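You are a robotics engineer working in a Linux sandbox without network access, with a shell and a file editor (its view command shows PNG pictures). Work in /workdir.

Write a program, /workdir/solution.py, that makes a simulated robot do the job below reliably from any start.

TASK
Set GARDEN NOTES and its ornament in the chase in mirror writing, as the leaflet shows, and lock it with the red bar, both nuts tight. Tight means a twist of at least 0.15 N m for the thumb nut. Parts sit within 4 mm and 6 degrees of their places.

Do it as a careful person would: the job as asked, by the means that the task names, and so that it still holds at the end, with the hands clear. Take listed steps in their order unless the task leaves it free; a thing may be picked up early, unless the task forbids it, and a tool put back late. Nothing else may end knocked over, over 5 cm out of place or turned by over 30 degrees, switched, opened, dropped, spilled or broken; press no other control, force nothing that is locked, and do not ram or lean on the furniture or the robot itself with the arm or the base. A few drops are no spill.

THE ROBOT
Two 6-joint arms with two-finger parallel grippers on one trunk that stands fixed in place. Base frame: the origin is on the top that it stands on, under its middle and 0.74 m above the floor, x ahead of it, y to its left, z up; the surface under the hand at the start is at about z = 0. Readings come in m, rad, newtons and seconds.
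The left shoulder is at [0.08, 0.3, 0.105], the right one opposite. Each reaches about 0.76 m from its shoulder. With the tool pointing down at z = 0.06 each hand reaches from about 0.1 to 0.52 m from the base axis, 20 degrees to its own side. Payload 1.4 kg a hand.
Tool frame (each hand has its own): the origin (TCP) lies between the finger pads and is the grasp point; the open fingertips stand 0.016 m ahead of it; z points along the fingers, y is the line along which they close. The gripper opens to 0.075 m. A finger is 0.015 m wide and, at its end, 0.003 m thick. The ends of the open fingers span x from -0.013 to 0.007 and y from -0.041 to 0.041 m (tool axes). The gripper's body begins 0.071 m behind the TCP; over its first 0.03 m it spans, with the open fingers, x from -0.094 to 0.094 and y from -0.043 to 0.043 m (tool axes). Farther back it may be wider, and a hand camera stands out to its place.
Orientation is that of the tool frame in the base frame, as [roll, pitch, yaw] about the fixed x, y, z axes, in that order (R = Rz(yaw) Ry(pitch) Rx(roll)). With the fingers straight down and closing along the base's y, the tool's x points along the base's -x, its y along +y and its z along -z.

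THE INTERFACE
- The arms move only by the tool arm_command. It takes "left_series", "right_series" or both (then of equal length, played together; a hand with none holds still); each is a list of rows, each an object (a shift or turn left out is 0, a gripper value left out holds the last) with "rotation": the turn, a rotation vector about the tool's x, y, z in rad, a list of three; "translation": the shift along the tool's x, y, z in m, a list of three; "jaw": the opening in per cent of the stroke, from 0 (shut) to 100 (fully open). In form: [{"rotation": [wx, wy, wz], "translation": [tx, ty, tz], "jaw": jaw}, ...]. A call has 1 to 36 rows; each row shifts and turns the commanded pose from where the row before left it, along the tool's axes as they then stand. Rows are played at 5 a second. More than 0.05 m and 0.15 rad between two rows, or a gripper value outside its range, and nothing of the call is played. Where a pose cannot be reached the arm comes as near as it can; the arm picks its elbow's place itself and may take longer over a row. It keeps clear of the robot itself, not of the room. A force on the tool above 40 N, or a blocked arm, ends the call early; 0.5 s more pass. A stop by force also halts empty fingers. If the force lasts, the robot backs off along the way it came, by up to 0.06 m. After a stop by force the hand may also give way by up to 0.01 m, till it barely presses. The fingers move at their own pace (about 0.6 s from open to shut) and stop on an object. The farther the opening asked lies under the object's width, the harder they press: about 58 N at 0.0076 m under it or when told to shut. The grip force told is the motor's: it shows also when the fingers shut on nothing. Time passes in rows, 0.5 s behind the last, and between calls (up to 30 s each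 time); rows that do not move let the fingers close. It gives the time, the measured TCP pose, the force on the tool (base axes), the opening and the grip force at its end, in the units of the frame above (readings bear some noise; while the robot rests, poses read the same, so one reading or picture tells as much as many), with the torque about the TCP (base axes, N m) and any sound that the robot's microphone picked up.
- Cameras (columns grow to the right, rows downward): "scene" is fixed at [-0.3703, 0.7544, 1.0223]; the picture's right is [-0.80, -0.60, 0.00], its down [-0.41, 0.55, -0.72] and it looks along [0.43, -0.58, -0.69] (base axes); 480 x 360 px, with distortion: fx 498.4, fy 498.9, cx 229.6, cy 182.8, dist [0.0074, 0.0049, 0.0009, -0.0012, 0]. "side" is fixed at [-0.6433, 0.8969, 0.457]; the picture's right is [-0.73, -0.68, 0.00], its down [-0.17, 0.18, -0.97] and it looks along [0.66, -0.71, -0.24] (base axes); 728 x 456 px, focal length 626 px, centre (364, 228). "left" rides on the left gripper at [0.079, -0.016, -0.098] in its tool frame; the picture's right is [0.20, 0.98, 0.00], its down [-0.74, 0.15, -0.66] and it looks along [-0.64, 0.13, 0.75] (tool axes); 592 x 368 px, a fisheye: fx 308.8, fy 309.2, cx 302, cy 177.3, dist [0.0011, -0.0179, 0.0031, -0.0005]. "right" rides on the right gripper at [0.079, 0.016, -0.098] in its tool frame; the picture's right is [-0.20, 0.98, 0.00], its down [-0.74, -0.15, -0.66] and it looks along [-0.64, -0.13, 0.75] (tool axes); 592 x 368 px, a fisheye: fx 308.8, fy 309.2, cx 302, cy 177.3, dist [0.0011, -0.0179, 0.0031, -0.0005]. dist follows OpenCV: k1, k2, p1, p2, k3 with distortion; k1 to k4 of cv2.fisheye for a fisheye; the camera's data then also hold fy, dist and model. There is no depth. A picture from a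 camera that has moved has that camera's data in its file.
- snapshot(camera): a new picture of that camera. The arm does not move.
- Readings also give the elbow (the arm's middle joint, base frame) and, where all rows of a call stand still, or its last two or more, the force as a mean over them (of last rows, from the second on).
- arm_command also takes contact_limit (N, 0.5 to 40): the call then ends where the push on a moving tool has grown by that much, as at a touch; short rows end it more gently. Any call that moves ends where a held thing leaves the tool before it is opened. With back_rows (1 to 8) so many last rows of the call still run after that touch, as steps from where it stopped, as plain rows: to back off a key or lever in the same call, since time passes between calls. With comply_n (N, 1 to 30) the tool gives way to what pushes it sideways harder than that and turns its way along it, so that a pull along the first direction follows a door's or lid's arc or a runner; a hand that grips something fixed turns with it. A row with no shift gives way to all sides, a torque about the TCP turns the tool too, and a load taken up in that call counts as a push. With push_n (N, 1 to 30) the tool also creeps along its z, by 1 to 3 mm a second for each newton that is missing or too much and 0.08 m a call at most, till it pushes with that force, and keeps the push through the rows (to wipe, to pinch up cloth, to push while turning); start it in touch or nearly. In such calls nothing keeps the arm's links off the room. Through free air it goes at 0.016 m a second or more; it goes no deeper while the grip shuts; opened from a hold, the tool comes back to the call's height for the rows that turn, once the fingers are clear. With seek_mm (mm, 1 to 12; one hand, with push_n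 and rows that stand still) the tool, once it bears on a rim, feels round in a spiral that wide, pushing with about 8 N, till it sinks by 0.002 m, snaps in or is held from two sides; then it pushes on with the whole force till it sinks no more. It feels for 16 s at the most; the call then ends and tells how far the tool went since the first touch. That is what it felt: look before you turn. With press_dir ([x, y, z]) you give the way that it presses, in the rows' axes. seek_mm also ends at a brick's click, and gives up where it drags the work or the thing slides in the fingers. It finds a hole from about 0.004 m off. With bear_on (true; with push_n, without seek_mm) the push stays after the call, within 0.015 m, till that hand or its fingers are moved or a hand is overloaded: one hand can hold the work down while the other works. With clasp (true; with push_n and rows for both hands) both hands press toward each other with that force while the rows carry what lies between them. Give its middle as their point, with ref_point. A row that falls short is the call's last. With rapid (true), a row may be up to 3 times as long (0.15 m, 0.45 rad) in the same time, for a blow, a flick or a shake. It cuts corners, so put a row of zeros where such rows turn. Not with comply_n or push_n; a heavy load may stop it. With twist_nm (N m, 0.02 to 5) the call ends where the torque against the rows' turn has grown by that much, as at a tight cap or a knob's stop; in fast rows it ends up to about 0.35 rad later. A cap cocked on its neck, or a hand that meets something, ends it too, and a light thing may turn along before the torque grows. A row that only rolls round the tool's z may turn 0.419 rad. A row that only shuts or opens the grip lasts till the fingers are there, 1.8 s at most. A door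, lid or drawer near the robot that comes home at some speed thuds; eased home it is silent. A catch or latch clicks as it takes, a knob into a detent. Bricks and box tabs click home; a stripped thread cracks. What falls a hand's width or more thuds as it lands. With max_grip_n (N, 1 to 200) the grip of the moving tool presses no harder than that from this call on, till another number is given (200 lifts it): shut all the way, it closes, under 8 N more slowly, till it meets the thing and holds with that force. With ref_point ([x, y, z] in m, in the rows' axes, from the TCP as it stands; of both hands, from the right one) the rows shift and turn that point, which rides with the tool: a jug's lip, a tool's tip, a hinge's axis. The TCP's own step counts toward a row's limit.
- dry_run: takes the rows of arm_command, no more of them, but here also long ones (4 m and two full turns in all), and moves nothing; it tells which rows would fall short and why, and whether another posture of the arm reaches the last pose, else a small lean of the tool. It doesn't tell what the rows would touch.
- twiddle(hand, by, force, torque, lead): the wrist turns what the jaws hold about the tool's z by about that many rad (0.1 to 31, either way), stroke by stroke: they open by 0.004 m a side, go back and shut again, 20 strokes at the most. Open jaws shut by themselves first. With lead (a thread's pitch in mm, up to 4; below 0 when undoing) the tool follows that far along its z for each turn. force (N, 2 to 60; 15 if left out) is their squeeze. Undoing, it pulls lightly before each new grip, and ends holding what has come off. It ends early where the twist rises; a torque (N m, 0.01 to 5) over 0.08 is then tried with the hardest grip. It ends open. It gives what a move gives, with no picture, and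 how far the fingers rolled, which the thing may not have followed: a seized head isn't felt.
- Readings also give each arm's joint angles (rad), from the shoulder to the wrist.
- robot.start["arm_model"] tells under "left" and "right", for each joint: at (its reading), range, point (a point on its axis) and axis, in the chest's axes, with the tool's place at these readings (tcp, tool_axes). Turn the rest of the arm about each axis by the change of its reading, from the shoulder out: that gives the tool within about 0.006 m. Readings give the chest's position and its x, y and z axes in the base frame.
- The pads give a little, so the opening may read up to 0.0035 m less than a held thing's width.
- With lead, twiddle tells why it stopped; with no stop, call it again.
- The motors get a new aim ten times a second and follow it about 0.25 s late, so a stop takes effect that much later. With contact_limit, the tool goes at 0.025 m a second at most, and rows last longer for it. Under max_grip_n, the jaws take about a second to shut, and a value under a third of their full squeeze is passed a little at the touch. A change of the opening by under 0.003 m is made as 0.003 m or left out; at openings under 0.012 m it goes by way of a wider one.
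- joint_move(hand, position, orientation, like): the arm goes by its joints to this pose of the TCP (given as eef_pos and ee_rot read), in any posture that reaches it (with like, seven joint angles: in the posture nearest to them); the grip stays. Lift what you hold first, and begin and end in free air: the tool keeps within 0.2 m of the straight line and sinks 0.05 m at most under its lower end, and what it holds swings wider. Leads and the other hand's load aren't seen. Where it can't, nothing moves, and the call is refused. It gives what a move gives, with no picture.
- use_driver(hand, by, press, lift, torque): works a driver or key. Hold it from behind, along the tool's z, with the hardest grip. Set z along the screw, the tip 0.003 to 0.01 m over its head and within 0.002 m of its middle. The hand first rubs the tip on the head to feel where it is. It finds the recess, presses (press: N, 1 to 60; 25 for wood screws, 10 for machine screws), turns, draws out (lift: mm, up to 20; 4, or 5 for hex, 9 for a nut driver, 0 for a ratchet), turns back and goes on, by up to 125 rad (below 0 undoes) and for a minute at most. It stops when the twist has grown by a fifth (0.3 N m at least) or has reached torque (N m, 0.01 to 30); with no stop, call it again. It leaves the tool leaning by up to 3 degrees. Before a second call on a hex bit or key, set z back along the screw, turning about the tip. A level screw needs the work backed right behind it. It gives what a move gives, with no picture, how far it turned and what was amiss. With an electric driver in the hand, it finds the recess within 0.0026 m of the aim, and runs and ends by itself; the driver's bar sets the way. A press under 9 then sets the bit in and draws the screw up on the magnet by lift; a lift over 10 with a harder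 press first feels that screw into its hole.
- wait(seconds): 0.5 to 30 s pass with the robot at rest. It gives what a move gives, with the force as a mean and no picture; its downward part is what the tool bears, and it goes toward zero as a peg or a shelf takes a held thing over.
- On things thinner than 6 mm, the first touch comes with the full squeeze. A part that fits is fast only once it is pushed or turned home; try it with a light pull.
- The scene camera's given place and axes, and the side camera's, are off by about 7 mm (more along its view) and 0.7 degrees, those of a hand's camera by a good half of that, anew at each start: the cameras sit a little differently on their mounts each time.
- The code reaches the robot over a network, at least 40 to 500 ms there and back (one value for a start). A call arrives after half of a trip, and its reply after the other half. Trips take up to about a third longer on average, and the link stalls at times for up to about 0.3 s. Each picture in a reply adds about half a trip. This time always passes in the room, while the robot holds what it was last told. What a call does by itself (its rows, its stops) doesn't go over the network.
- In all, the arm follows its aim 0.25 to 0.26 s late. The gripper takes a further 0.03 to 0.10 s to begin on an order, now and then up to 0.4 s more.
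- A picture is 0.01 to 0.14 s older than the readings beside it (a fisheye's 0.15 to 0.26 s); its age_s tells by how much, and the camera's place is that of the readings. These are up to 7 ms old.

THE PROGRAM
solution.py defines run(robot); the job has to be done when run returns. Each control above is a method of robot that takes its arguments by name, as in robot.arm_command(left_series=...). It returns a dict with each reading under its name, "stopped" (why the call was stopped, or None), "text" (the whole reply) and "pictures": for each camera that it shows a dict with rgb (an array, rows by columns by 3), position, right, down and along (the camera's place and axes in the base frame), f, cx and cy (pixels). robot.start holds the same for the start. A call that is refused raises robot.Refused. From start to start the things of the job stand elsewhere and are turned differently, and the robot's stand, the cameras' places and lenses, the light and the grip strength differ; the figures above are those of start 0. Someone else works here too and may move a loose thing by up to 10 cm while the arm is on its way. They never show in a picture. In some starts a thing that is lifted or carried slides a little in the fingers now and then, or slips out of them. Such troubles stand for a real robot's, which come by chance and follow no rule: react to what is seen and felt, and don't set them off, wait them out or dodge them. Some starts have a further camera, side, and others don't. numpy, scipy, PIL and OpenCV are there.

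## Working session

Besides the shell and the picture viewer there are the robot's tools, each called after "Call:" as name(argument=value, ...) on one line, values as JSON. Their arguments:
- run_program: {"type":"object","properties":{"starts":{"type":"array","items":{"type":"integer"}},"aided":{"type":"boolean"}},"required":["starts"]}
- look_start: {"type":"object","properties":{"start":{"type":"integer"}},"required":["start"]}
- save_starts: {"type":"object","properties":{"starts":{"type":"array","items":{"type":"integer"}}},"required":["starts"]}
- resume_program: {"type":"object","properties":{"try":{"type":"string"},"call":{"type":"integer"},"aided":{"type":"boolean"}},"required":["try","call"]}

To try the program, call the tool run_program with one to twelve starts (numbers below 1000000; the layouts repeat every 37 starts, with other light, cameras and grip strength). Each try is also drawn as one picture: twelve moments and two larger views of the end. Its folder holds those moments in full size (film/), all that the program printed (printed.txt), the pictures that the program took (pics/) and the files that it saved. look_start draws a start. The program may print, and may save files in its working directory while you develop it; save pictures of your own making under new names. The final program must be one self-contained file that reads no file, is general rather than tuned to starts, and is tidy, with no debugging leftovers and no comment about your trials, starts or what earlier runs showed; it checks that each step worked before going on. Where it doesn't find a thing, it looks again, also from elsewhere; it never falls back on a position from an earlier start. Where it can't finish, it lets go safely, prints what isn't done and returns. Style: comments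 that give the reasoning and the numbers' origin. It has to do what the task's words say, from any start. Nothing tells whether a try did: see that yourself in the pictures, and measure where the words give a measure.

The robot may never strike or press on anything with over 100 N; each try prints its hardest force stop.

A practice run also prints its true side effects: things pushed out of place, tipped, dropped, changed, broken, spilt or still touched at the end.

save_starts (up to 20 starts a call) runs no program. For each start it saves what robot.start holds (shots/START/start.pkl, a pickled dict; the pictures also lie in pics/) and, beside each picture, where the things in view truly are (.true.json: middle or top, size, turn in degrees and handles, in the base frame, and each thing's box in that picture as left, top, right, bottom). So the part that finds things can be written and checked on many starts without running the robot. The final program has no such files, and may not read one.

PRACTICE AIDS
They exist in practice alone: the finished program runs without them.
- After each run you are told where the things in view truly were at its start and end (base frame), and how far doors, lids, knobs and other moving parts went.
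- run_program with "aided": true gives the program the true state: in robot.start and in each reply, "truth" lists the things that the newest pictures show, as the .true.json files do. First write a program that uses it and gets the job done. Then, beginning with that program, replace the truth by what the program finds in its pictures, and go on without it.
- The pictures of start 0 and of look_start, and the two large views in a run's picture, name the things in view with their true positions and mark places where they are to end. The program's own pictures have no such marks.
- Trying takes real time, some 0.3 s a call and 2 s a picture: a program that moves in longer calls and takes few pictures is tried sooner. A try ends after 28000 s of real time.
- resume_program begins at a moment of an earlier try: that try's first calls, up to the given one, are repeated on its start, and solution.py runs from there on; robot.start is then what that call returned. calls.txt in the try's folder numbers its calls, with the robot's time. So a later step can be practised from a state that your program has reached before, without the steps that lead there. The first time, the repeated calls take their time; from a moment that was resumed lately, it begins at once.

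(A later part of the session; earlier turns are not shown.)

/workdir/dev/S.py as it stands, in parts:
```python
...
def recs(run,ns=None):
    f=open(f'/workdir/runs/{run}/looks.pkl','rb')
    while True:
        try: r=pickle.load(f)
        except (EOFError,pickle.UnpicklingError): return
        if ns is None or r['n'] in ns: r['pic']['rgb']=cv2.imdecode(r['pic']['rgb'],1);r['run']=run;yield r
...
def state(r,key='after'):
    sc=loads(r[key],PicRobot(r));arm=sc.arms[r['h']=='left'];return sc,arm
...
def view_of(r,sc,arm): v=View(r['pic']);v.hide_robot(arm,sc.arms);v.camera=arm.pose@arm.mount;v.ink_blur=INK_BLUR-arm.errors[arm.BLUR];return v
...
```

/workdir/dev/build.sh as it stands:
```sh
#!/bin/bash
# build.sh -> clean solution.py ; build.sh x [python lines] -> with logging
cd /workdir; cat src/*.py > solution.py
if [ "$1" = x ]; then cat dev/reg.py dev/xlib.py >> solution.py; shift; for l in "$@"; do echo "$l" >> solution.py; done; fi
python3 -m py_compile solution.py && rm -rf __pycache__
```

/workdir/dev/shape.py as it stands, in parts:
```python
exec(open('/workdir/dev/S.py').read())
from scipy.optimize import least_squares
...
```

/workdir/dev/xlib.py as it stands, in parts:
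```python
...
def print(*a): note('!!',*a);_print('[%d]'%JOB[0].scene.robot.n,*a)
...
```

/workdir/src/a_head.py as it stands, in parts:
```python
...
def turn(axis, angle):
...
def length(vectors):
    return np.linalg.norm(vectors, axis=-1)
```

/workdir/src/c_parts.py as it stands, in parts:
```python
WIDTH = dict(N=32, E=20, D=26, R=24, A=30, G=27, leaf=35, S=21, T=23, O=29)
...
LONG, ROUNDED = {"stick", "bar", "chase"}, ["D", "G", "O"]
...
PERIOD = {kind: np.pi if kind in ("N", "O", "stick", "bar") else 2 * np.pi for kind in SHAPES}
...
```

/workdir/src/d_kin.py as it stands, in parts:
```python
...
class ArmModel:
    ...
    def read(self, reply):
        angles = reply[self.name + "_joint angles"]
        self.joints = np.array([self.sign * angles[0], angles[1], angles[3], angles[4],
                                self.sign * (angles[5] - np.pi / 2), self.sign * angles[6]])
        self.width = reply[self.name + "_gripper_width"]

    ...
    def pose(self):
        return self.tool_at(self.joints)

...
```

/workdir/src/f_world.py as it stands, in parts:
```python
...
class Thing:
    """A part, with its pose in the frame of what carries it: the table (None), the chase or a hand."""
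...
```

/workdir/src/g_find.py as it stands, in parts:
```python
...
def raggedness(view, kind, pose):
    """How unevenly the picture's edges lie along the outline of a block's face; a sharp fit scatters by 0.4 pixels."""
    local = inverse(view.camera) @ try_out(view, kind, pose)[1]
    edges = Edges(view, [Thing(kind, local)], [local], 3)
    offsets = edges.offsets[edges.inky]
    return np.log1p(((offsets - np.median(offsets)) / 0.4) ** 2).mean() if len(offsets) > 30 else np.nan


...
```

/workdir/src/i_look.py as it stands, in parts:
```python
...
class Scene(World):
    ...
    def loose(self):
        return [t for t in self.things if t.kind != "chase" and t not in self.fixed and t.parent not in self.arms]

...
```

```bash
cd /workdir; cat src/c_parts.py | sed -n 1,125p; grep -n "def raggedness" -A22 src/g_find.py; grep -n "def bareness" -A22 src/g_find.py
```

```text
WIDTH = dict(N=32, E=20, D=26, R=24, A=30, G=27, leaf=35, S=21, T=23, O=29)
BLOCK_LENGTH, BLOCK_BODY, BLOCK_TOP = 34, 20.4, 23.3
STICK_LENGTH, STICK_WIDTH, STICK_TOP = 160, 21, 12.8
BAR_WIDTH, BAR_TOP, BAR_HOLE = 24, 9.8, 3.4
NUT_RADIUS, NUT_BOSS, NUT_TOP, NUT_HOLE = 11, 3.2, 12, 3.1
# The chase, from its middle: outer half sizes, inner faces of the side and head walls, where the side walls end.
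CHASE_X, CHASE_Y, SIDE, HEAD, WALL_END = 91, 85.2, 80.9, 75.1, -56
FLOOR, WALL_TOP = 7.6, 17.2
STUD_X, STUD_Y, STUD_RADIUS, STUD_TOP = 55, -69, 3, 26.6

# A tumbled block is a box of bare wood, with its face to -y or down: the upright kind, and the box's sizes.
TUMBLED = {f"{kind} on its {side}": (kind, size) for kind, width in WIDTH.items() for side, size in (
    ("side", (BLOCK_LENGTH, BLOCK_BODY, width)), ("end", (width, BLOCK_BODY, BLOCK_LENGTH)),
    ("face", (BLOCK_LENGTH, width, BLOCK_TOP)))}

# What is of the material SCREEN only hides other things.
TABLE, WOOD, INK, STICK, RED, BRASS, PLATE, WALL, HOLE, BARE, SCREEN = range(11)

# Pictures are balanced so that the table is grey. For each pair of materials (inside an outline, outside it),
# the mix of R, G, B that is higher inside. Mixes of colour, not of brightness, are blind to shadows and gloss.
YELLOWER, BRIGHTER, REDDER = np.array([3, 0, -2.1]), np.array([0.5, 0.5, 0.5]), np.array([1, -1.8, 0.3])
CONTRAST = np.zeros((11, 11, 3))
CONTRAST[(INK, PLATE, WALL), TABLE] = CONTRAST[INK, (WOOD, STICK)] = -YELLOWER
CONTRAST[np.ix_((WOOD, BARE, STICK, BRASS), (PLATE, WALL))] = YELLOWER
CONTRAST[BARE, TABLE] = 2, 0, -2
CONTRAST[np.ix_((INK, WALL), (PLATE,))] = -BRIGHTER
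CONTRAST[STICK, TABLE] = 3.3, -3.7, 0
CONTRAST[RED, (TABLE, PLATE)] = REDDER
CONTRAST[BRASS, TABLE] = 0.5, 0.8, -1.8
CONTRAST[BRASS, RED] = 0, 1.8, -1.5
CONTRAST[HOLE, (RED, BRASS)] = -1.5, 0, 0


def rectangle(x0, x1, y0, y1):
    return np.array([(x1, y1), (x0, y1), (x0, y0), (x1, y0)], float)


def circle(x, y, radius, corners=20):
    angles = np.arange(corners) * 2 * np.pi / corners
    return np.c_[x + radius * np.cos(angles), y + radius * np.sin(angles)]


class Prism:
    """An upright solid of one material, given in mm, with a point every so often along its outline."""

    def __init__(self, loops, foot, top, material, spacing):
        self.loops, self.material = loops, material
        starts = np.vstack(loops)
        sides = np.vstack([np.roll(loop, -1, 0) for loop in loops]) - starts
        self.low, self.high = np.r_[starts.min(0), foot] * MM, np.r_[starts.max(0), top] * MM
        self.plan = None
        if len(starts) > 4:
            self.plan = np.zeros(np.ceil(np.ptp(starts, axis=0) * 5)[::-1].astype(int) + 2, np.uint8)
            cv2.fillPoly(self.plan, [np.int32((loop - starts.min(0)) * 80) for loop in loops], 1, shift=4)
        counts = np.ceil(length(sides) / spacing).astype(int)
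        self.side = np.repeat(np.arange(len(starts)), counts)
        self.share = np.concatenate([(np.arange(n) + 0.5) / n for n in counts])
        self.outline = (starts[self.side] + sides[self.side] * self.share[:, None]) * MM
        self.tangent = (sides / length(sides)[:, None])[self.side]
        self.quarter = np.rint(np.arctan2(*self.tangent.T) / (np.pi / 2)) % 4

    def silhouette(self, eye):
        """Outline points, tangents and quarters: at the foot where the side faces the eye, else at the top.

        The plate's side mirrors the table, so its foot does not show."""
        facing = ((eye[:2] - self.outline) * self.tangent[:, ::-1]) @ [1, -1] > 0
        height = np.where(facing, self.low[Z], self.high[Z])
        k = ~facing if self.material == PLATE else slice(None)
        return np.c_[self.outline, height][k], np.c_[self.tangent, 0 * height][k], self.quarter[k]

    def hit(self, eye, rays):
        """How far each ray runs till it meets the prism."""
        a, b = (self.low - eye) / rays, (self.high - eye) / rays
        enter, leave = np.minimum(a, b).max(1), np.maximum(a, b).min(1)
        reach = np.where((0 < enter) & (enter < leave), enter, np.inf)
        k = np.flatnonzero(reach < np.inf)
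        if self.plan is not None and len(k):
            steps = np.linspace(enter[k], leave[k], 7).T
            cells = np.rint((eye[:2] + steps[..., None] * rays[k, None, :2] - self.low[:2]) * 5000).astype(int)
            reach[k] = np.where(self.plan[cells[..., 1], cells[..., 0]], steps, np.inf).min(1)
        return reach


def make_shapes():
    shapes = {}
    for kind, width in WIDTH.items():
        loops = [np.array([p.split(",") for p in loop.split()], float) for loop in GLYPHS[kind].split("|")]
        body = rectangle(-width / 2, width / 2, -BLOCK_LENGTH / 2, BLOCK_LENGTH / 2)
        shapes[kind] = [Prism([body], 0, BLOCK_BODY, WOOD, 3), Prism(loops, BLOCK_BODY, BLOCK_TOP, INK, 1.5)]
    for kind, (_, (long, deep, high)) in TUMBLED.items():
        shapes[kind] = [Prism([rectangle(-long / 2, long / 2, -deep / 2, deep / 2)], 0, high, BARE, 2),
                        Prism([rectangle(-long / 2, long / 2, -deep / 2 - 3, -deep / 2)], 0, high - 1, SCREEN, 40)]
    half = STICK_LENGTH / 2
    shapes["stick"] = [Prism([rectangle(-half, half, -STICK_WIDTH / 2, STICK_WIDTH / 2)], 0, STICK_TOP, STICK, 3)]
    shapes["bar"] = [Prism([rectangle(-half, half, -BAR_WIDTH / 2, BAR_WIDTH / 2)], 0, BAR_TOP, RED, 3)]
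    shapes["bar"] += [Prism([circle(x, 0, BAR_HOLE, 12)], BAR_TOP, BAR_TOP + 0.01, HOLE, 3) for x in (-STUD_X, STUD_X)]
    shapes["nut"] = [Prism([circle(0, 0, NUT_RADIUS, 28)], NUT_BOSS, NUT_TOP, BRASS, 3),
                     Prism([circle(0, 0, NUT_HOLE, 12)], NUT_TOP, NUT_TOP + 0.01, HOLE, 3)]
    walls = [(-CHASE_X, -SIDE, WALL_END, CHASE_Y), (SIDE, CHASE_X, WALL_END, CHASE_Y), (-SIDE, SIDE, HEAD, CHASE_Y)]
    shapes["chase"] = [Prism([rectangle(-CHASE_X, CHASE_X, -CHASE_Y, CHASE_Y)], 0, FLOOR, PLATE, 4)]
    shapes["chase"] += [Prism([circle(x, STUD_Y, STUD_RADIUS, 4)], FLOOR, STUD_TOP, SCREEN, 6) for x in (-STUD_X, STUD_X)]
    shapes["chase"] += [Prism([rectangle(*wall)], FLOOR, WALL_TOP, WALL, 4) for wall in walls]
    return shapes


SHAPES = make_shapes()
LONG, ROUNDED = {"stick", "bar", "chase"}, ["D", "G", "O"]
# The turn after which a part is the same again.
PERIOD = {kind: np.pi if kind in ("N", "O", "stick", "bar") else 2 * np.pi for kind in SHAPES}
PERIOD["nut"] = DEG


def upright(kind):
    return TUMBLED[kind][0] if kind in TUMBLED else kind


def footprint(kind):
    x, y = SHAPES[kind][0].high[:2]
    return np.c_[rectangle(-x, x, -y, y), np.zeros(4)]


def crown(kind):
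    return np.array([0, 0, SHAPES[kind][-1].high[Z]])


91:def raggedness(view, kind, pose):
92-    """How unevenly the picture's edges lie along the outline of a block's face; a sharp fit scatters by 0.4 pixels."""
93-    local = inverse(view.camera) @ try_out(view, kind, pose)[1]
94-    edges = Edges(view, [Thing(kind, local)], [local], 3)
95-    offsets = edges.offsets[edges.inky]
96-    return np.log1p(((offsets - np.median(offsets)) / 0.4) ** 2).mean() if len(offsets) > 30 else np.nan
97-
98-
99-def bareness(view, kind, pose, on_top=False):
100-    """Above 0 if the top of a tumbled block, or the side that should be its face, is bare wood. Ink would cover
101-    40 per cent or more. A side that is turned away says nothing."""
102-    local, steps = inverse(view.camera) @ pose, np.linspace(-0.8, 0.8, 8)
103-    points = [(a, b, 1) if on_top else (a, -1, (b + 1) / 2) for a in steps for b in steps]
104-    points = apply(local, points * SHAPES[kind][0].high)
105-    facing = (-local[:3, Z] if on_top else local[:3, Y]) @ points.mean(0) / length(points.mean(0))
106-    pixels = view.project(points)[None]
107-    if facing < 0.25 or View.pick(view.hidden, pixels, 1).any():
108-        return 0.0
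109-    r, g, b = cv2.split(View.pick(view.rgb, pixels))
110-    # On a side, in the light that the table throws back, ink is as brown as wood but only half as bright.
111-    bright = on_top | (r - 0.7 * b > 0.6 * np.percentile(r - 0.7 * b, 90))
112-    return facing * (np.mean(bright & (woodiness(r, g, b) > 0.11)) - 0.8)
113-
99:def bareness(view, kind, pose, on_top=False):
100-    """Above 0 if the top of a tumbled block, or the side that should be its face, is bare wood. Ink would cover
101-    40 per cent or more. A side that is turned away says nothing."""
102-    local, steps = inverse(view.camera) @ pose, np.linspace(-0.8, 0.8, 8)
103-    points = [(a, b, 1) if on_top else (a, -1, (b + 1) / 2) for a in steps for b in steps]
104-    points = apply(local, points * SHAPES[kind][0].high)
105-    facing = (-local[:3, Z] if on_top else local[:3, Y]) @ points.mean(0) / length(points.mean(0))
106-    pixels = view.project(points)[None]
107-    if facing < 0.25 or View.pick(view.hidden, pixels, 1).any():
108-        return 0.0
109-    r, g, b = cv2.split(View.pick(view.rgb, pixels))
110-    # On a side, in the light that the table throws back, ink is as brown as wood but only half as bright.
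111-    bright = on_top | (r - 0.7 * b > 0.6 * np.percentile(r - 0.7 * b, 90))
112-    return facing * (np.mean(bright & (woodiness(r, g, b) > 0.11)) - 0.8)
113-
114-
115-def sight_tumbled(view, kinds, known):
116-    """Like sight, for tumbled blocks. They show as patches of wood, of 3 to 20 square cm, where no part is known."""
117-    colours, good, origin = top_view(view, 0.012, 0.002)
118-    rays = apply(inverse(view.camera), origin + np.c_[np.argwhere(good)[:, ::-1], np.zeros(good.sum())] * 0.002)
119-    poses = [inverse(view.camera) @ thing.pose for thing in known]
120-    good[good] = cast(known, poses, rays / length(rays)[:, None])[2] < 0
121-    wood = cv2.morphologyEx(np.uint8(good & (woodiness(*cv2.split(colours)) > 0.11)), cv2.MORPH_OPEN, np.ones((4, 4)))
```

```bash
cd /workdir; cat src/k_hand.py; find runs -name looks.pkl | xargs ls -la | awk '{print $5,$9}' | tail -40; df -h /workdir | tail -1; nproc; free -g
```

```text
# ---------------------------------------------------------------- handling

class Handler:
    """Finds parts, takes them up and puts them down, with one hand at a time."""

    def __init__(self, robot):
        self.scene = Scene(robot)
        self.banned, self.lenses = [], {}

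    @property
    def chase(self):
        for chase in self.scene.of_kind("chase"):
            return chase
        raise Trouble("the chase is not to be found")

    def park(self, arm):
        if np.abs(arm.joints - PARKED).max() > 0.1:
            arm.play(arm.aims_for(Room(self.scene).way(arm, arm.tool_at(PARKED)), 0.04))

    def travel(self, arm, tool, jaw=None):
        """Two still rows end the way, because a picture is up to 0.26 s older than the readings."""
        for other in self.scene.arms:
            if other is not arm:
                self.park(other)
        arm.play(arm.aims_for(Room(self.scene).way(arm, tool), 0.04), jaw=jaw, rest=2)

    def prepare(self):
        """Find each camera's place on its hand from two pictures, and shut the jaws, which then hide less."""
        for arm in self.scene.arms:
            # The fingers may start just over something, or on either side of it.
            arm.rise(0.2 - arm.pose[Z, 3])
            self.park(arm)
            arm.play(jaw=STROKE, rest=2)
            lens = self.lenses[arm] = self.scene.snapshot(arm)
            fit_mount(arm, [View(self.scene.robot.start["pictures"][arm.name]), lens])
            arm.play(jaw=0, rest=1)
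            lens.hide_robot(arm)
            self.scene.mind(arm.foot[:3, 3], 0.58, np.clip(4 * GRID[..., X], 0, 0.4) + 0.1 * (GRID[..., X] > 0))

    def missing(self, kinds):
        wanted = Counter(kinds)
        for thing in self.scene.things:
            if thing.sure and thing not in self.scene.fixed:
                wanted[upright(thing.kind)] -= 1
        return set(+wanted)

    def glance(self, interest, postures, missing=()):
        """Look from the safe posture that shows most of what is of interest, and strike it off the list."""
        scene, room = self.scene, Room(self.scene)

        def worth(entry):
            arm, joints = entry
            # The wall's place is still rough in the first pictures.
            risk = room.risk(arm, joints, 0, [(0, 0, TIP)], 0.05)
            shown = well_within(self.lenses[arm].shows(GRID[::2, ::2], arm.tool_at(joints) @ arm.mount)[1], 2 * CELL)
            effort = 4 + np.abs(joints - arm.joints).max()
            return (risk < 3) * np.exp(-risk) * (1e-6 + interest[shown].sum()) / effort

        arm, joints = postures.pop(np.argmax([worth(entry) for entry in postures]))
        try:
            self.travel(arm, arm.tool_at(joints), jaw=0)
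        except Trouble as trouble:
            if any(arm.held for arm in scene.arms):
                raise
            return print("On the way to a look:", trouble)
        view = scene.look(arm, SHAPES, reaches=(10, 6, 4, 2))
        scene.seek_tumbled(arm, view, missing)
        # What the arms have hidden is less worth another look, too.
        scene.interest[well_within(self.lenses[arm].shows(GRID, view.camera)[1])] *= 0.3

    def lookouts(self):
        leans = [(side, lean * DEG) for side in (-1, 1) for lean in (0, 25)] + [(0, 0)]
        return [(arm, posture(arm.sign * heading * DEG, shoulder, *lean)) for arm in self.scene.arms
                for heading in range(-75, 76, 15) for shoulder in (-0.33, 0.05, 0.24) for lean in leans]

    def survey(self, kinds, looks=25):
        """Look round till a part is known for each of these kinds."""
        scene, grid, postures = self.scene, GRID[::2, ::2], self.lookouts()
        for _ in range(looks):
            missing = self.missing(kinds)
            if not missing:
                break
            # The parts lie together, so what is missing is likely near what is found, where there is room for it.
            apart = np.min([length(grid - thing.pose[:3, 3]) for thing in scene.things] or [1], 0)
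            interest = scene.interest[:, ::2, ::2] * (0.1 + np.exp(-(apart / 0.2) ** 2))
            interest *= grid[..., Y] > scene.wall() - 0.1
            interest[0] *= bool(missing - LONG)
            interest[1] *= 5.0 ** -np.sign(cv2.erode(scene.bare, disc(0.02))[::2, ::2])
            interest[1] *= apart > min([SHAPES[kind][0].high[Y] + 0.02 for kind in missing & LONG], default=9)
            for thing in scene.things:
                if not thing.sure:
                    interest[0] += 3 * (length(grid - thing.pose[:3, 3]) < 0.03)
            self.glance(interest, postures, missing)

    def sound_wall(self):
        """Look along the right edge of what is known, till the wall is seen or too far off to matter."""
        grid, postures = GRID[::2, ::2], self.lookouts()
        for _ in range(5):
            if not self.scene.wall_feet() and self.scene.wall() > self.scene.rightmost() - 0.15:
                beyond = (np.abs(grid[..., Y] - self.scene.wall() + 0.08) < 0.06) & (np.abs(grid[..., X] - 0.28) < 0.2)
                self.glance(np.array([beyond, 0 * beyond], float), postures)

    def review(self, thing):
        """Where the last picture leaves a part in doubt, look from elsewhere. True if it is confirmed."""
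        near, postures = length(GRID[::2, ::2] - thing.pose[:3, 3]) < 0.04, self.lookouts()
        for _ in range(3):
            if thing in self.scene.things and not thing.confirmed:
                self.scene.loosen(thing, sliding(0.003, 0.03))
                self.glance(np.array([near, near], float), postures)
        if thing in self.scene.things and not thing.confirmed:
            self.scene.lose(thing)
        return thing in self.scene.things

    def find(self, kind):
        self.survey([kind])
        if self.missing([kind]):
            raise Trouble(f"no {kind} is to be found")
        return [thing for thing in self.scene.loose() if upright(thing.kind) == kind and thing.sure]

    def confirm(self, arm, thing):
        """Look at a part that the hand is about to take."""
        kind, before = thing.kind, thing.pose
        view = self.scene.look(arm)
        if thing in self.scene.things and not thing.confirmed:
            self.scene.lose(thing)
            self.scene.seek(arm, view, [kind])
        if thing not in self.scene.things or thing.kind != kind or before[:3, X] @ thing.pose[:3, X] < 0:
            # For an upright part that is no fault of the grip; a tumbled block shows little outline from some sides.
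            if kind not in TUMBLED:
                self.banned.clear()
            raise Trouble(f"the {kind} does not lie as it seemed to")

    def take(self, move):
        arm, thing, grip = move.arm, move.thing, move.grip

        def grasp():
            return thing.pose @ move.symmetry @ grip.pose

        # The grip counts as failed till the part is safely put somewhere.
        self.banned.append((arm, *grip[2:]))
        # The last look is from where the fingertips still clear every part by 11 mm.
        over = (max(BLOCK_TOP, crown(thing.kind)[Z] / MM) + 11 - TIP_HEIGHT[thing.kind] + FLOOR * bool(thing.parent)) * MM
        self.travel(arm, raised(grasp(), CARRY - 0.005), jaw=grip.span + OPENING)
        for _ in range(4):
            arm.shake(raised(grasp(), over))
            self.confirm(arm, thing)
            if length((arm.pose - raised(grasp(), over))[:3, 3]) < 0.004:
                break
        if length((arm.pose - grasp())[:2, 3]) > 0.002:
            arm.settle(raised(grasp(), over), 0.002)
        arm.lower(grasp())
        arm.settle(grasp(), 0.0013)
        arm.play(jaw=0, rest=2)
        # Pictures tell a tumbled block's sizes only roughly, and its face juts out by 3 mm.
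        if thing.kind in TUMBLED and abs(arm.width - grip.span) < 0.006:
            grip = grip._replace(span=arm.width)
        if not arm.holds(grip):
            arm.play(jaw=grip.span + OPENING, rest=2)
            self.scene.loosen(thing, lying(0.005, 0.2))
            raise Trouble(f"the jaws missed the {thing.kind}")
        # The jaws centre and square the part; along their faces it stays as it lay.
        off = step_of(grip.pose @ inverse(arm.pose) @ thing.pose @ move.symmetry)
        local = inverse(grip.pose) @ pose_of(off)
        local = pose_of(step_of(local @ grip.pose) * [1, 0, 1, 0, 1, 0]) @ inverse(grip.pose)
        self.scene.put(thing, arm, local, [0.0007] * 3 + [0.012] * 3)
        arm.held, arm.grip = thing, grip
        arm.rise(CARRY)

    def follow(self, arm):
        """Look at the held part and at where it goes. It may have slid in the fingers since the last look."""
        scene, thing = self.scene, arm.held
        before = thing.support
        scene.look(arm)
        if thing.support < max(0.55, before - 0.12):
            along, about = np.abs(thing.local[Y, :3]) < 0.7, np.abs(thing.local[Y, :3]) > 0.7
            scene.loosen(thing, np.r_[0.005 * along, 0.15 * about])
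            scene.update(arm, scene.views[arm], (24, 16, 10, 6, 4, 2))

    def carry(self, arm, goal):
        """A long part that has tipped in the fingers must be seen before it comes lower."""
        self.travel(arm, goal @ inverse(arm.held.local))
        if arm.held.kind in ("stick", "bar"):
            self.follow(arm)

    def let_go(self, arm, parent, opening):
        """Open and rise. The part drops to the table or to the chase's floor, or it falls over if it is held aslant."""
        thing, arm.held = arm.held, None
        arm.play(jaw=arm.grip.span + opening, rest=2)
        if thing.pose[Z, Z] < 0.7:
            self.scene.lose(thing)
        else:
            local = level(inverse(parent.pose) @ thing.pose, FLOOR * MM) if parent else level(thing.pose, 0)
            self.scene.put(thing, parent, local, lying(0.002, 0.03))
        arm.rise(CARRY - 0.01)

    def release(self, arm, parent, opening=OPENING):
        self.let_go(arm, parent, opening)
        self.scene.look(arm, reaches=(10, 6, 4, 2))

    def put_down(self, arm, spot):
        self.carry(arm, raised(spot, CARRY))
        # No part is thinner than 10 mm, so a touch within 8 mm is the table's.
        arm.lower(raised(spot, -0.001) @ inverse(arm.held.local), 0.008)
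        self.release(arm, None)

    def free_hand(self, arm):
        """After a trouble: be clear of the parts, with nothing in the hand."""
        thing = arm.held
        if thing and not arm.holds(arm.grip):
            arm.held = None
            self.scene.lose(thing)
            self.banned.clear()
        low = arm.pose[Z, 3] < CARRY + 0.025
        if (thing or low) and not arm.held and arm.reply[arm.name + "_grasp_force"] > 3:
            arm.play(jaw=arm.width + 0.008, rest=2)
        if low:
            arm.rise(CARRY + 0.03 - arm.pose[Z, 3])
        if arm.held:
            spot = Room(self.scene).best_spot(arm, thing, arm.grip)[1]
            if spot is None:
                raise Trouble(f"there is no room to put the {thing.kind} down")
            self.put_down(arm, spot)


17230344 runs/010_start0/looks.pkl
6262339 runs/010_start5/looks.pkl
8768045 runs/011_start0/looks.pkl
5039632 runs/012_start0/looks.pkl
9259705 runs/013_start0/looks.pkl
9390815 runs/014_start0/looks.pkl
13400906 runs/015_start0/looks.pkl
4018436 runs/018_start0/looks.pkl
288377 runs/019_start0/looks.pkl
33109273 runs/020_start0/looks.pkl
36858156 runs/020_start5/looks.pkl
11369340 runs/021_start37/looks.pkl
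19115957 runs/022_start111/looks.pkl
23769188 runs/022_start112/looks.pkl
17209642 runs/022_start120/looks.pkl
22893195 runs/022_start121/looks.pkl
13976663 runs/022_start125/looks.pkl
38332012 runs/022_start127/looks.pkl
22342038 runs/022_start129/looks.pkl
34543447 runs/022_start133/looks.pkl
21069301 runs/022_start137/looks.pkl
15625258 runs/022_start142/looks.pkl
20682506 runs/022_start144/looks.pkl
26811379 runs/022_start146/looks.pkl
5809673 runs/028_start196/looks.pkl
762370 runs/030_start212/looks.pkl
/dev/vda        252G  7.3G   74G   9% /
2
               total        used        free      shared  buff/cache   available
Mem:               3           0           1           0           2           3
Swap:              0           0           0
```

```bash
cd /workdir; cp -r src keep/src035; cat > dev/votetest.py <<'EOF'
import sys
exec(open('/workdir/dev/S.py').read())
Thing.doubts=0.0;Thing.doubted=False
from collections import defaultdict
out=defaultdict(list)
for run in sys.argv[1:]:
    for r in recs(run):
        try:
            sc,arm=state(r)
            v=view_of(r,sc,arm)
            casts=getattr(arm,'casts',None)
            if casts: v.rgb/=np.median(casts,0).astype(np.float32)
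        except Exception as e:
            print(run,'err',repr(e));break
        for t in sc.loose():
            if t.kind in WIDTH and t.confirmed:
                kinds=ROUNDED if t.kind in ROUNDED else [t.kind]
                d=np.array([[raggedness(v,k,t.pose@turn(Z,a%PERIOD[k])) for a in (0,np.pi)] for k in kinds])
                if np.isfinite(d).all():
                    dist=length((t.pose-v.camera)[:3,3]);d/=dist**2
                    own=d[kinds.index(t.kind)]
                    other=min([d[i].min() for i,k in enumerate(kinds) if k!=t.kind],default=np.nan)
                    out[t.kind].append((dist,own[1]-own[0],other-own[0]))
for k,a in out.items():
    a=np.array(a)
    for lo,hi in((0,.17),(.17,.25),(.25,1)):
        b=a[(a[:,0]>=lo)&(a[:,0]<hi)]
        if len(b): print(k,lo,len(b),'turn',np.percentile(b[:,1],[0,10,50,100]),'kind',np.percentile(b[:,2],[0,10,50,100]) if k in ROUNDED else '')
EOF
time timeout 500 python dev/votetest.py 028_start196 022_start127 022_start133 022_start146
```

```text
Traceback (most recent call last):
  File "/workdir/dev/votetest.py", line 16, in <module>
    if t.kind in WIDTH and t.confirmed:
                           ^^^^^^^^^^^
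  File "/workdir/src/f_world.py", line 36, in confirmed
    return self.shown >= 12 and self.support > (0.5 if self.sure and not self.doubted else 0.68)
                                                       ^^^^^^^^^
  File "/workdir/src/f_world.py", line 42, in sure
    return bool(self.best > 0.78 and length(np.ptp(self.seen_from, axis=0)) > 0.04)
                ^^^^^^^^^
AttributeError: 'Thing' object has no attribute 'best'

real	0m0.780s
user	0m0.581s
sys	0m0.086s
```

```bash
cd /workdir; time timeout 300 python dev/fake.py 3 2>&1 | tail -8
```

```text
The forme is set and locked.
3 t1231 looks86 cpu19 lim-0.00 wall4 low43@stick:l0/0=2 | survey10 (230) (230) regrasps 4
real	0m19.474s
user	0m19.320s
sys	0m0.032s
```

```bash
cd /workdir; sed -i 's/^Thing.doubts=0.0;/Thing.best=0.9;Thing.doubts=0.0;/' dev/votetest.py; time timeout 500 python dev/votetest.py 028_start196 022_start127 022_start133 022_start146 022_start112 022_start121 2>&1 | tail -40
```

```text
Traceback (most recent call last):
  File "/workdir/dev/votetest.py", line 16, in <module>
    if t.kind in WIDTH and t.confirmed:
                           ^^^^^^^^^^^
  File "/workdir/src/f_world.py", line 36, in confirmed
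    return self.shown >= 12 and self.support > (0.5 if self.sure and not self.doubted else 0.68)
                                                       ^^^^^^^^^
  File "/workdir/src/f_world.py", line 42, in sure
    return bool(self.best > 0.78 and length(np.ptp(self.seen_from, axis=0)) > 0.04)
                                            ~~~~~~^^^^^^^^^^^^^^^^^^^^^^^^
ValueError: zero-size array to reduction operation maximum which has no identity
real	0m1.477s
user	0m1.303s
sys	0m0.090s
```

```bash
cd /workdir; sed -i 's/if t.kind in WIDTH and t.confirmed:/if t.kind in WIDTH and t.shown>=12 and t.support>.5:/' dev/votetest.py; time timeout 550 python dev/votetest.py 028_start196 022_start127 022_start133 022_start146 022_start112 022_start121 2>&1 | tail -40
```

```text
022_start127 err TypeError("Grip.__new__() missing 1 required positional argument: 'lean'")
022_start133 err TypeError("Grip.__new__() missing 1 required positional argument: 'lean'")
022_start121 err TypeError("Grip.__new__() missing 1 required positional argument: 'lean'")
R 0.25 37 turn [ 0.9  5.   9.2 21.7] kind 
leaf 0.25 43 turn [-1.7  0.   1.5  6.6] kind 
E 0.17 1 turn [4. 4. 4. 4.] kind 
E 0.25 94 turn [-0.2  1.   5.  13.3] kind 
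D 0.25 37 turn [ 0.   1.3  7.5 23.3] kind [-1.6  0.   4.1 16.8]
N 0 1 turn [0. 0. 0. 0.] kind 
N 0.25 75 turn [0. 0. 0. 0.] kind 
T 0.25 37 turn [ 4.   8.5 11.6 18.1] kind 
A 0.25 32 turn [ 5.   8.9 13.1 20.2] kind 
G 0.17 2 turn [31.5 32.3 35.4 39.4] kind [14.8 14.9 15.7 16.6]
G 0.25 55 turn [ 0.6  2.1  6.9 13.9] kind [-0.9 -0.   3.1  7.5]
S 0.17 1 turn [7.9 7.9 7.9 7.9] kind 
S 0.25 32 turn [-0.7 -0.   1.   4.4] kind 
O 0.17 12 turn [0. 0. 0. 0.] kind [ 2.9  9.5 12.  17.2]
O 0.25 29 turn [0. 0. 0. 0.] kind [-0.7  0.3  2.9  9. ]
real	0m12.913s
user	0m12.640s
sys	0m0.173s
```

```bash
cd /workdir; grep -n "^Grip\|^Move" src/*.py; sed -i 's/^from collections import defaultdict/from collections import defaultdict\nGrip.__new__.__defaults__=(0,0)/' dev/votetest.py; time timeout 570 python dev/votetest.py 022_start127 022_start133 022_start121 022_start129 022_start137 022_start144 020_start0 020_start5 022_start111 022_start120 022_start125 022_start142 2>&1 | tail -40
```

```text
src/j_plan.py:20:Grip = namedtuple("Grip", "pose span quarter tilt slide lean")
src/j_plan.py:21:Move = namedtuple("Move", "cost arm thing symmetry grip spot")
R 0.17 4 turn [33.9 35.2 40.6 45.2] kind 
R 0.25 98 turn [ 0.1  2.4  7.4 25. ] kind 
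leaf 0 1 turn [4.1 4.1 4.1 4.1] kind 
leaf 0.17 10 turn [ 3.5  4.3 12.5 29.3] kind 
leaf 0.25 96 turn [-2.1 -0.4  2.1  8. ] kind 
E 0 6 turn [30.1 31.1 36.3 38.9] kind 
E 0.17 9 turn [ 4.  11.9 15.3 34.9] kind 
E 0.25 184 turn [-3.2  0.9  5.  18.8] kind 
D 0 1 turn [40. 40. 40. 40.] kind [28. 28. 28. 28.]
D 0.25 83 turn [ 0.4  3.1  8.7 23.3] kind [-0.8  0.3  5.6 16.8]
N 0 3 turn [0. 0. 0. 0.] kind 
N 0.17 16 turn [0. 0. 0. 0.] kind 
N 0.25 159 turn [0. 0. 0. 0.] kind 
T 0.17 4 turn [24.4 25.1 30.4 40.1] kind 
T 0.25 94 turn [ 0.2  4.  10.9 24.2] kind 
A 0 2 turn [56.8 57.1 58.2 59.7] kind 
A 0.17 7 turn [20.7 23.5 33.9 41. ] kind 
A 0.25 91 turn [-0.8  6.9 13.3 28.7] kind 
G 0.17 10 turn [ 5.2 10.6 19.6 39.4] kind [ 3.3  4.7  7.3 17.6]
G 0.25 105 turn [ 0.6  2.4  6.8 16. ] kind [-1.   0.   3.   7.6]
S 0.17 6 turn [ 5.9  6.1  7.8 10.5] kind 
S 0.25 76 turn [-1.5 -0.2  1.   6.7] kind 
O 0 7 turn [0. 0. 0. 0.] kind [ 9.1 11.7 15.6 25.7]
O 0.17 19 turn [0. 0. 0. 0.] kind [-0.3  3.8 14.4 24.3]
O 0.25 77 turn [0. 0. 0. 0.] kind [-0.6  1.5  3.7 10.3]
real	0m30.010s
user	0m29.326s
sys	0m0.420s
```

```bash
cd /workdir; dev/build.sh; python dev/unused.py; dev/build.sh x 'CAP=5400'; tail -3 solution.py
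```

```text
arg woodiness g
arg redness b
arg hollowness r
arg hollowness b
longest 125 0 lines 2236
['"""How far each ray runs till it meets the prism."""', '# ---------------------------------------------------------------- the arms (from robot.st', '"""Poses from start to end in steps of at most pace, and of 3.5 rad for each metre of it; ', '"""The least y of the parts, and of the room that the right arm has at its start."""', "# The ways to try round an arm's foot, each with its points: drawn in or out, bowed off th", '# The fingers may start just over something, or on either side of it.', '"""The longest run of turns round a stud at which the hand is at ease, clockwise."""', '# Fast strokes stop up to 0.35 rad (0.16 N m) late; the slow try after it proves the twist', '"""Take the steps in their order, and try again after a trouble, up to ten times for each ']
    except Cap: _print('dev cap');return
    job.withdraw()
CAP=5400
```

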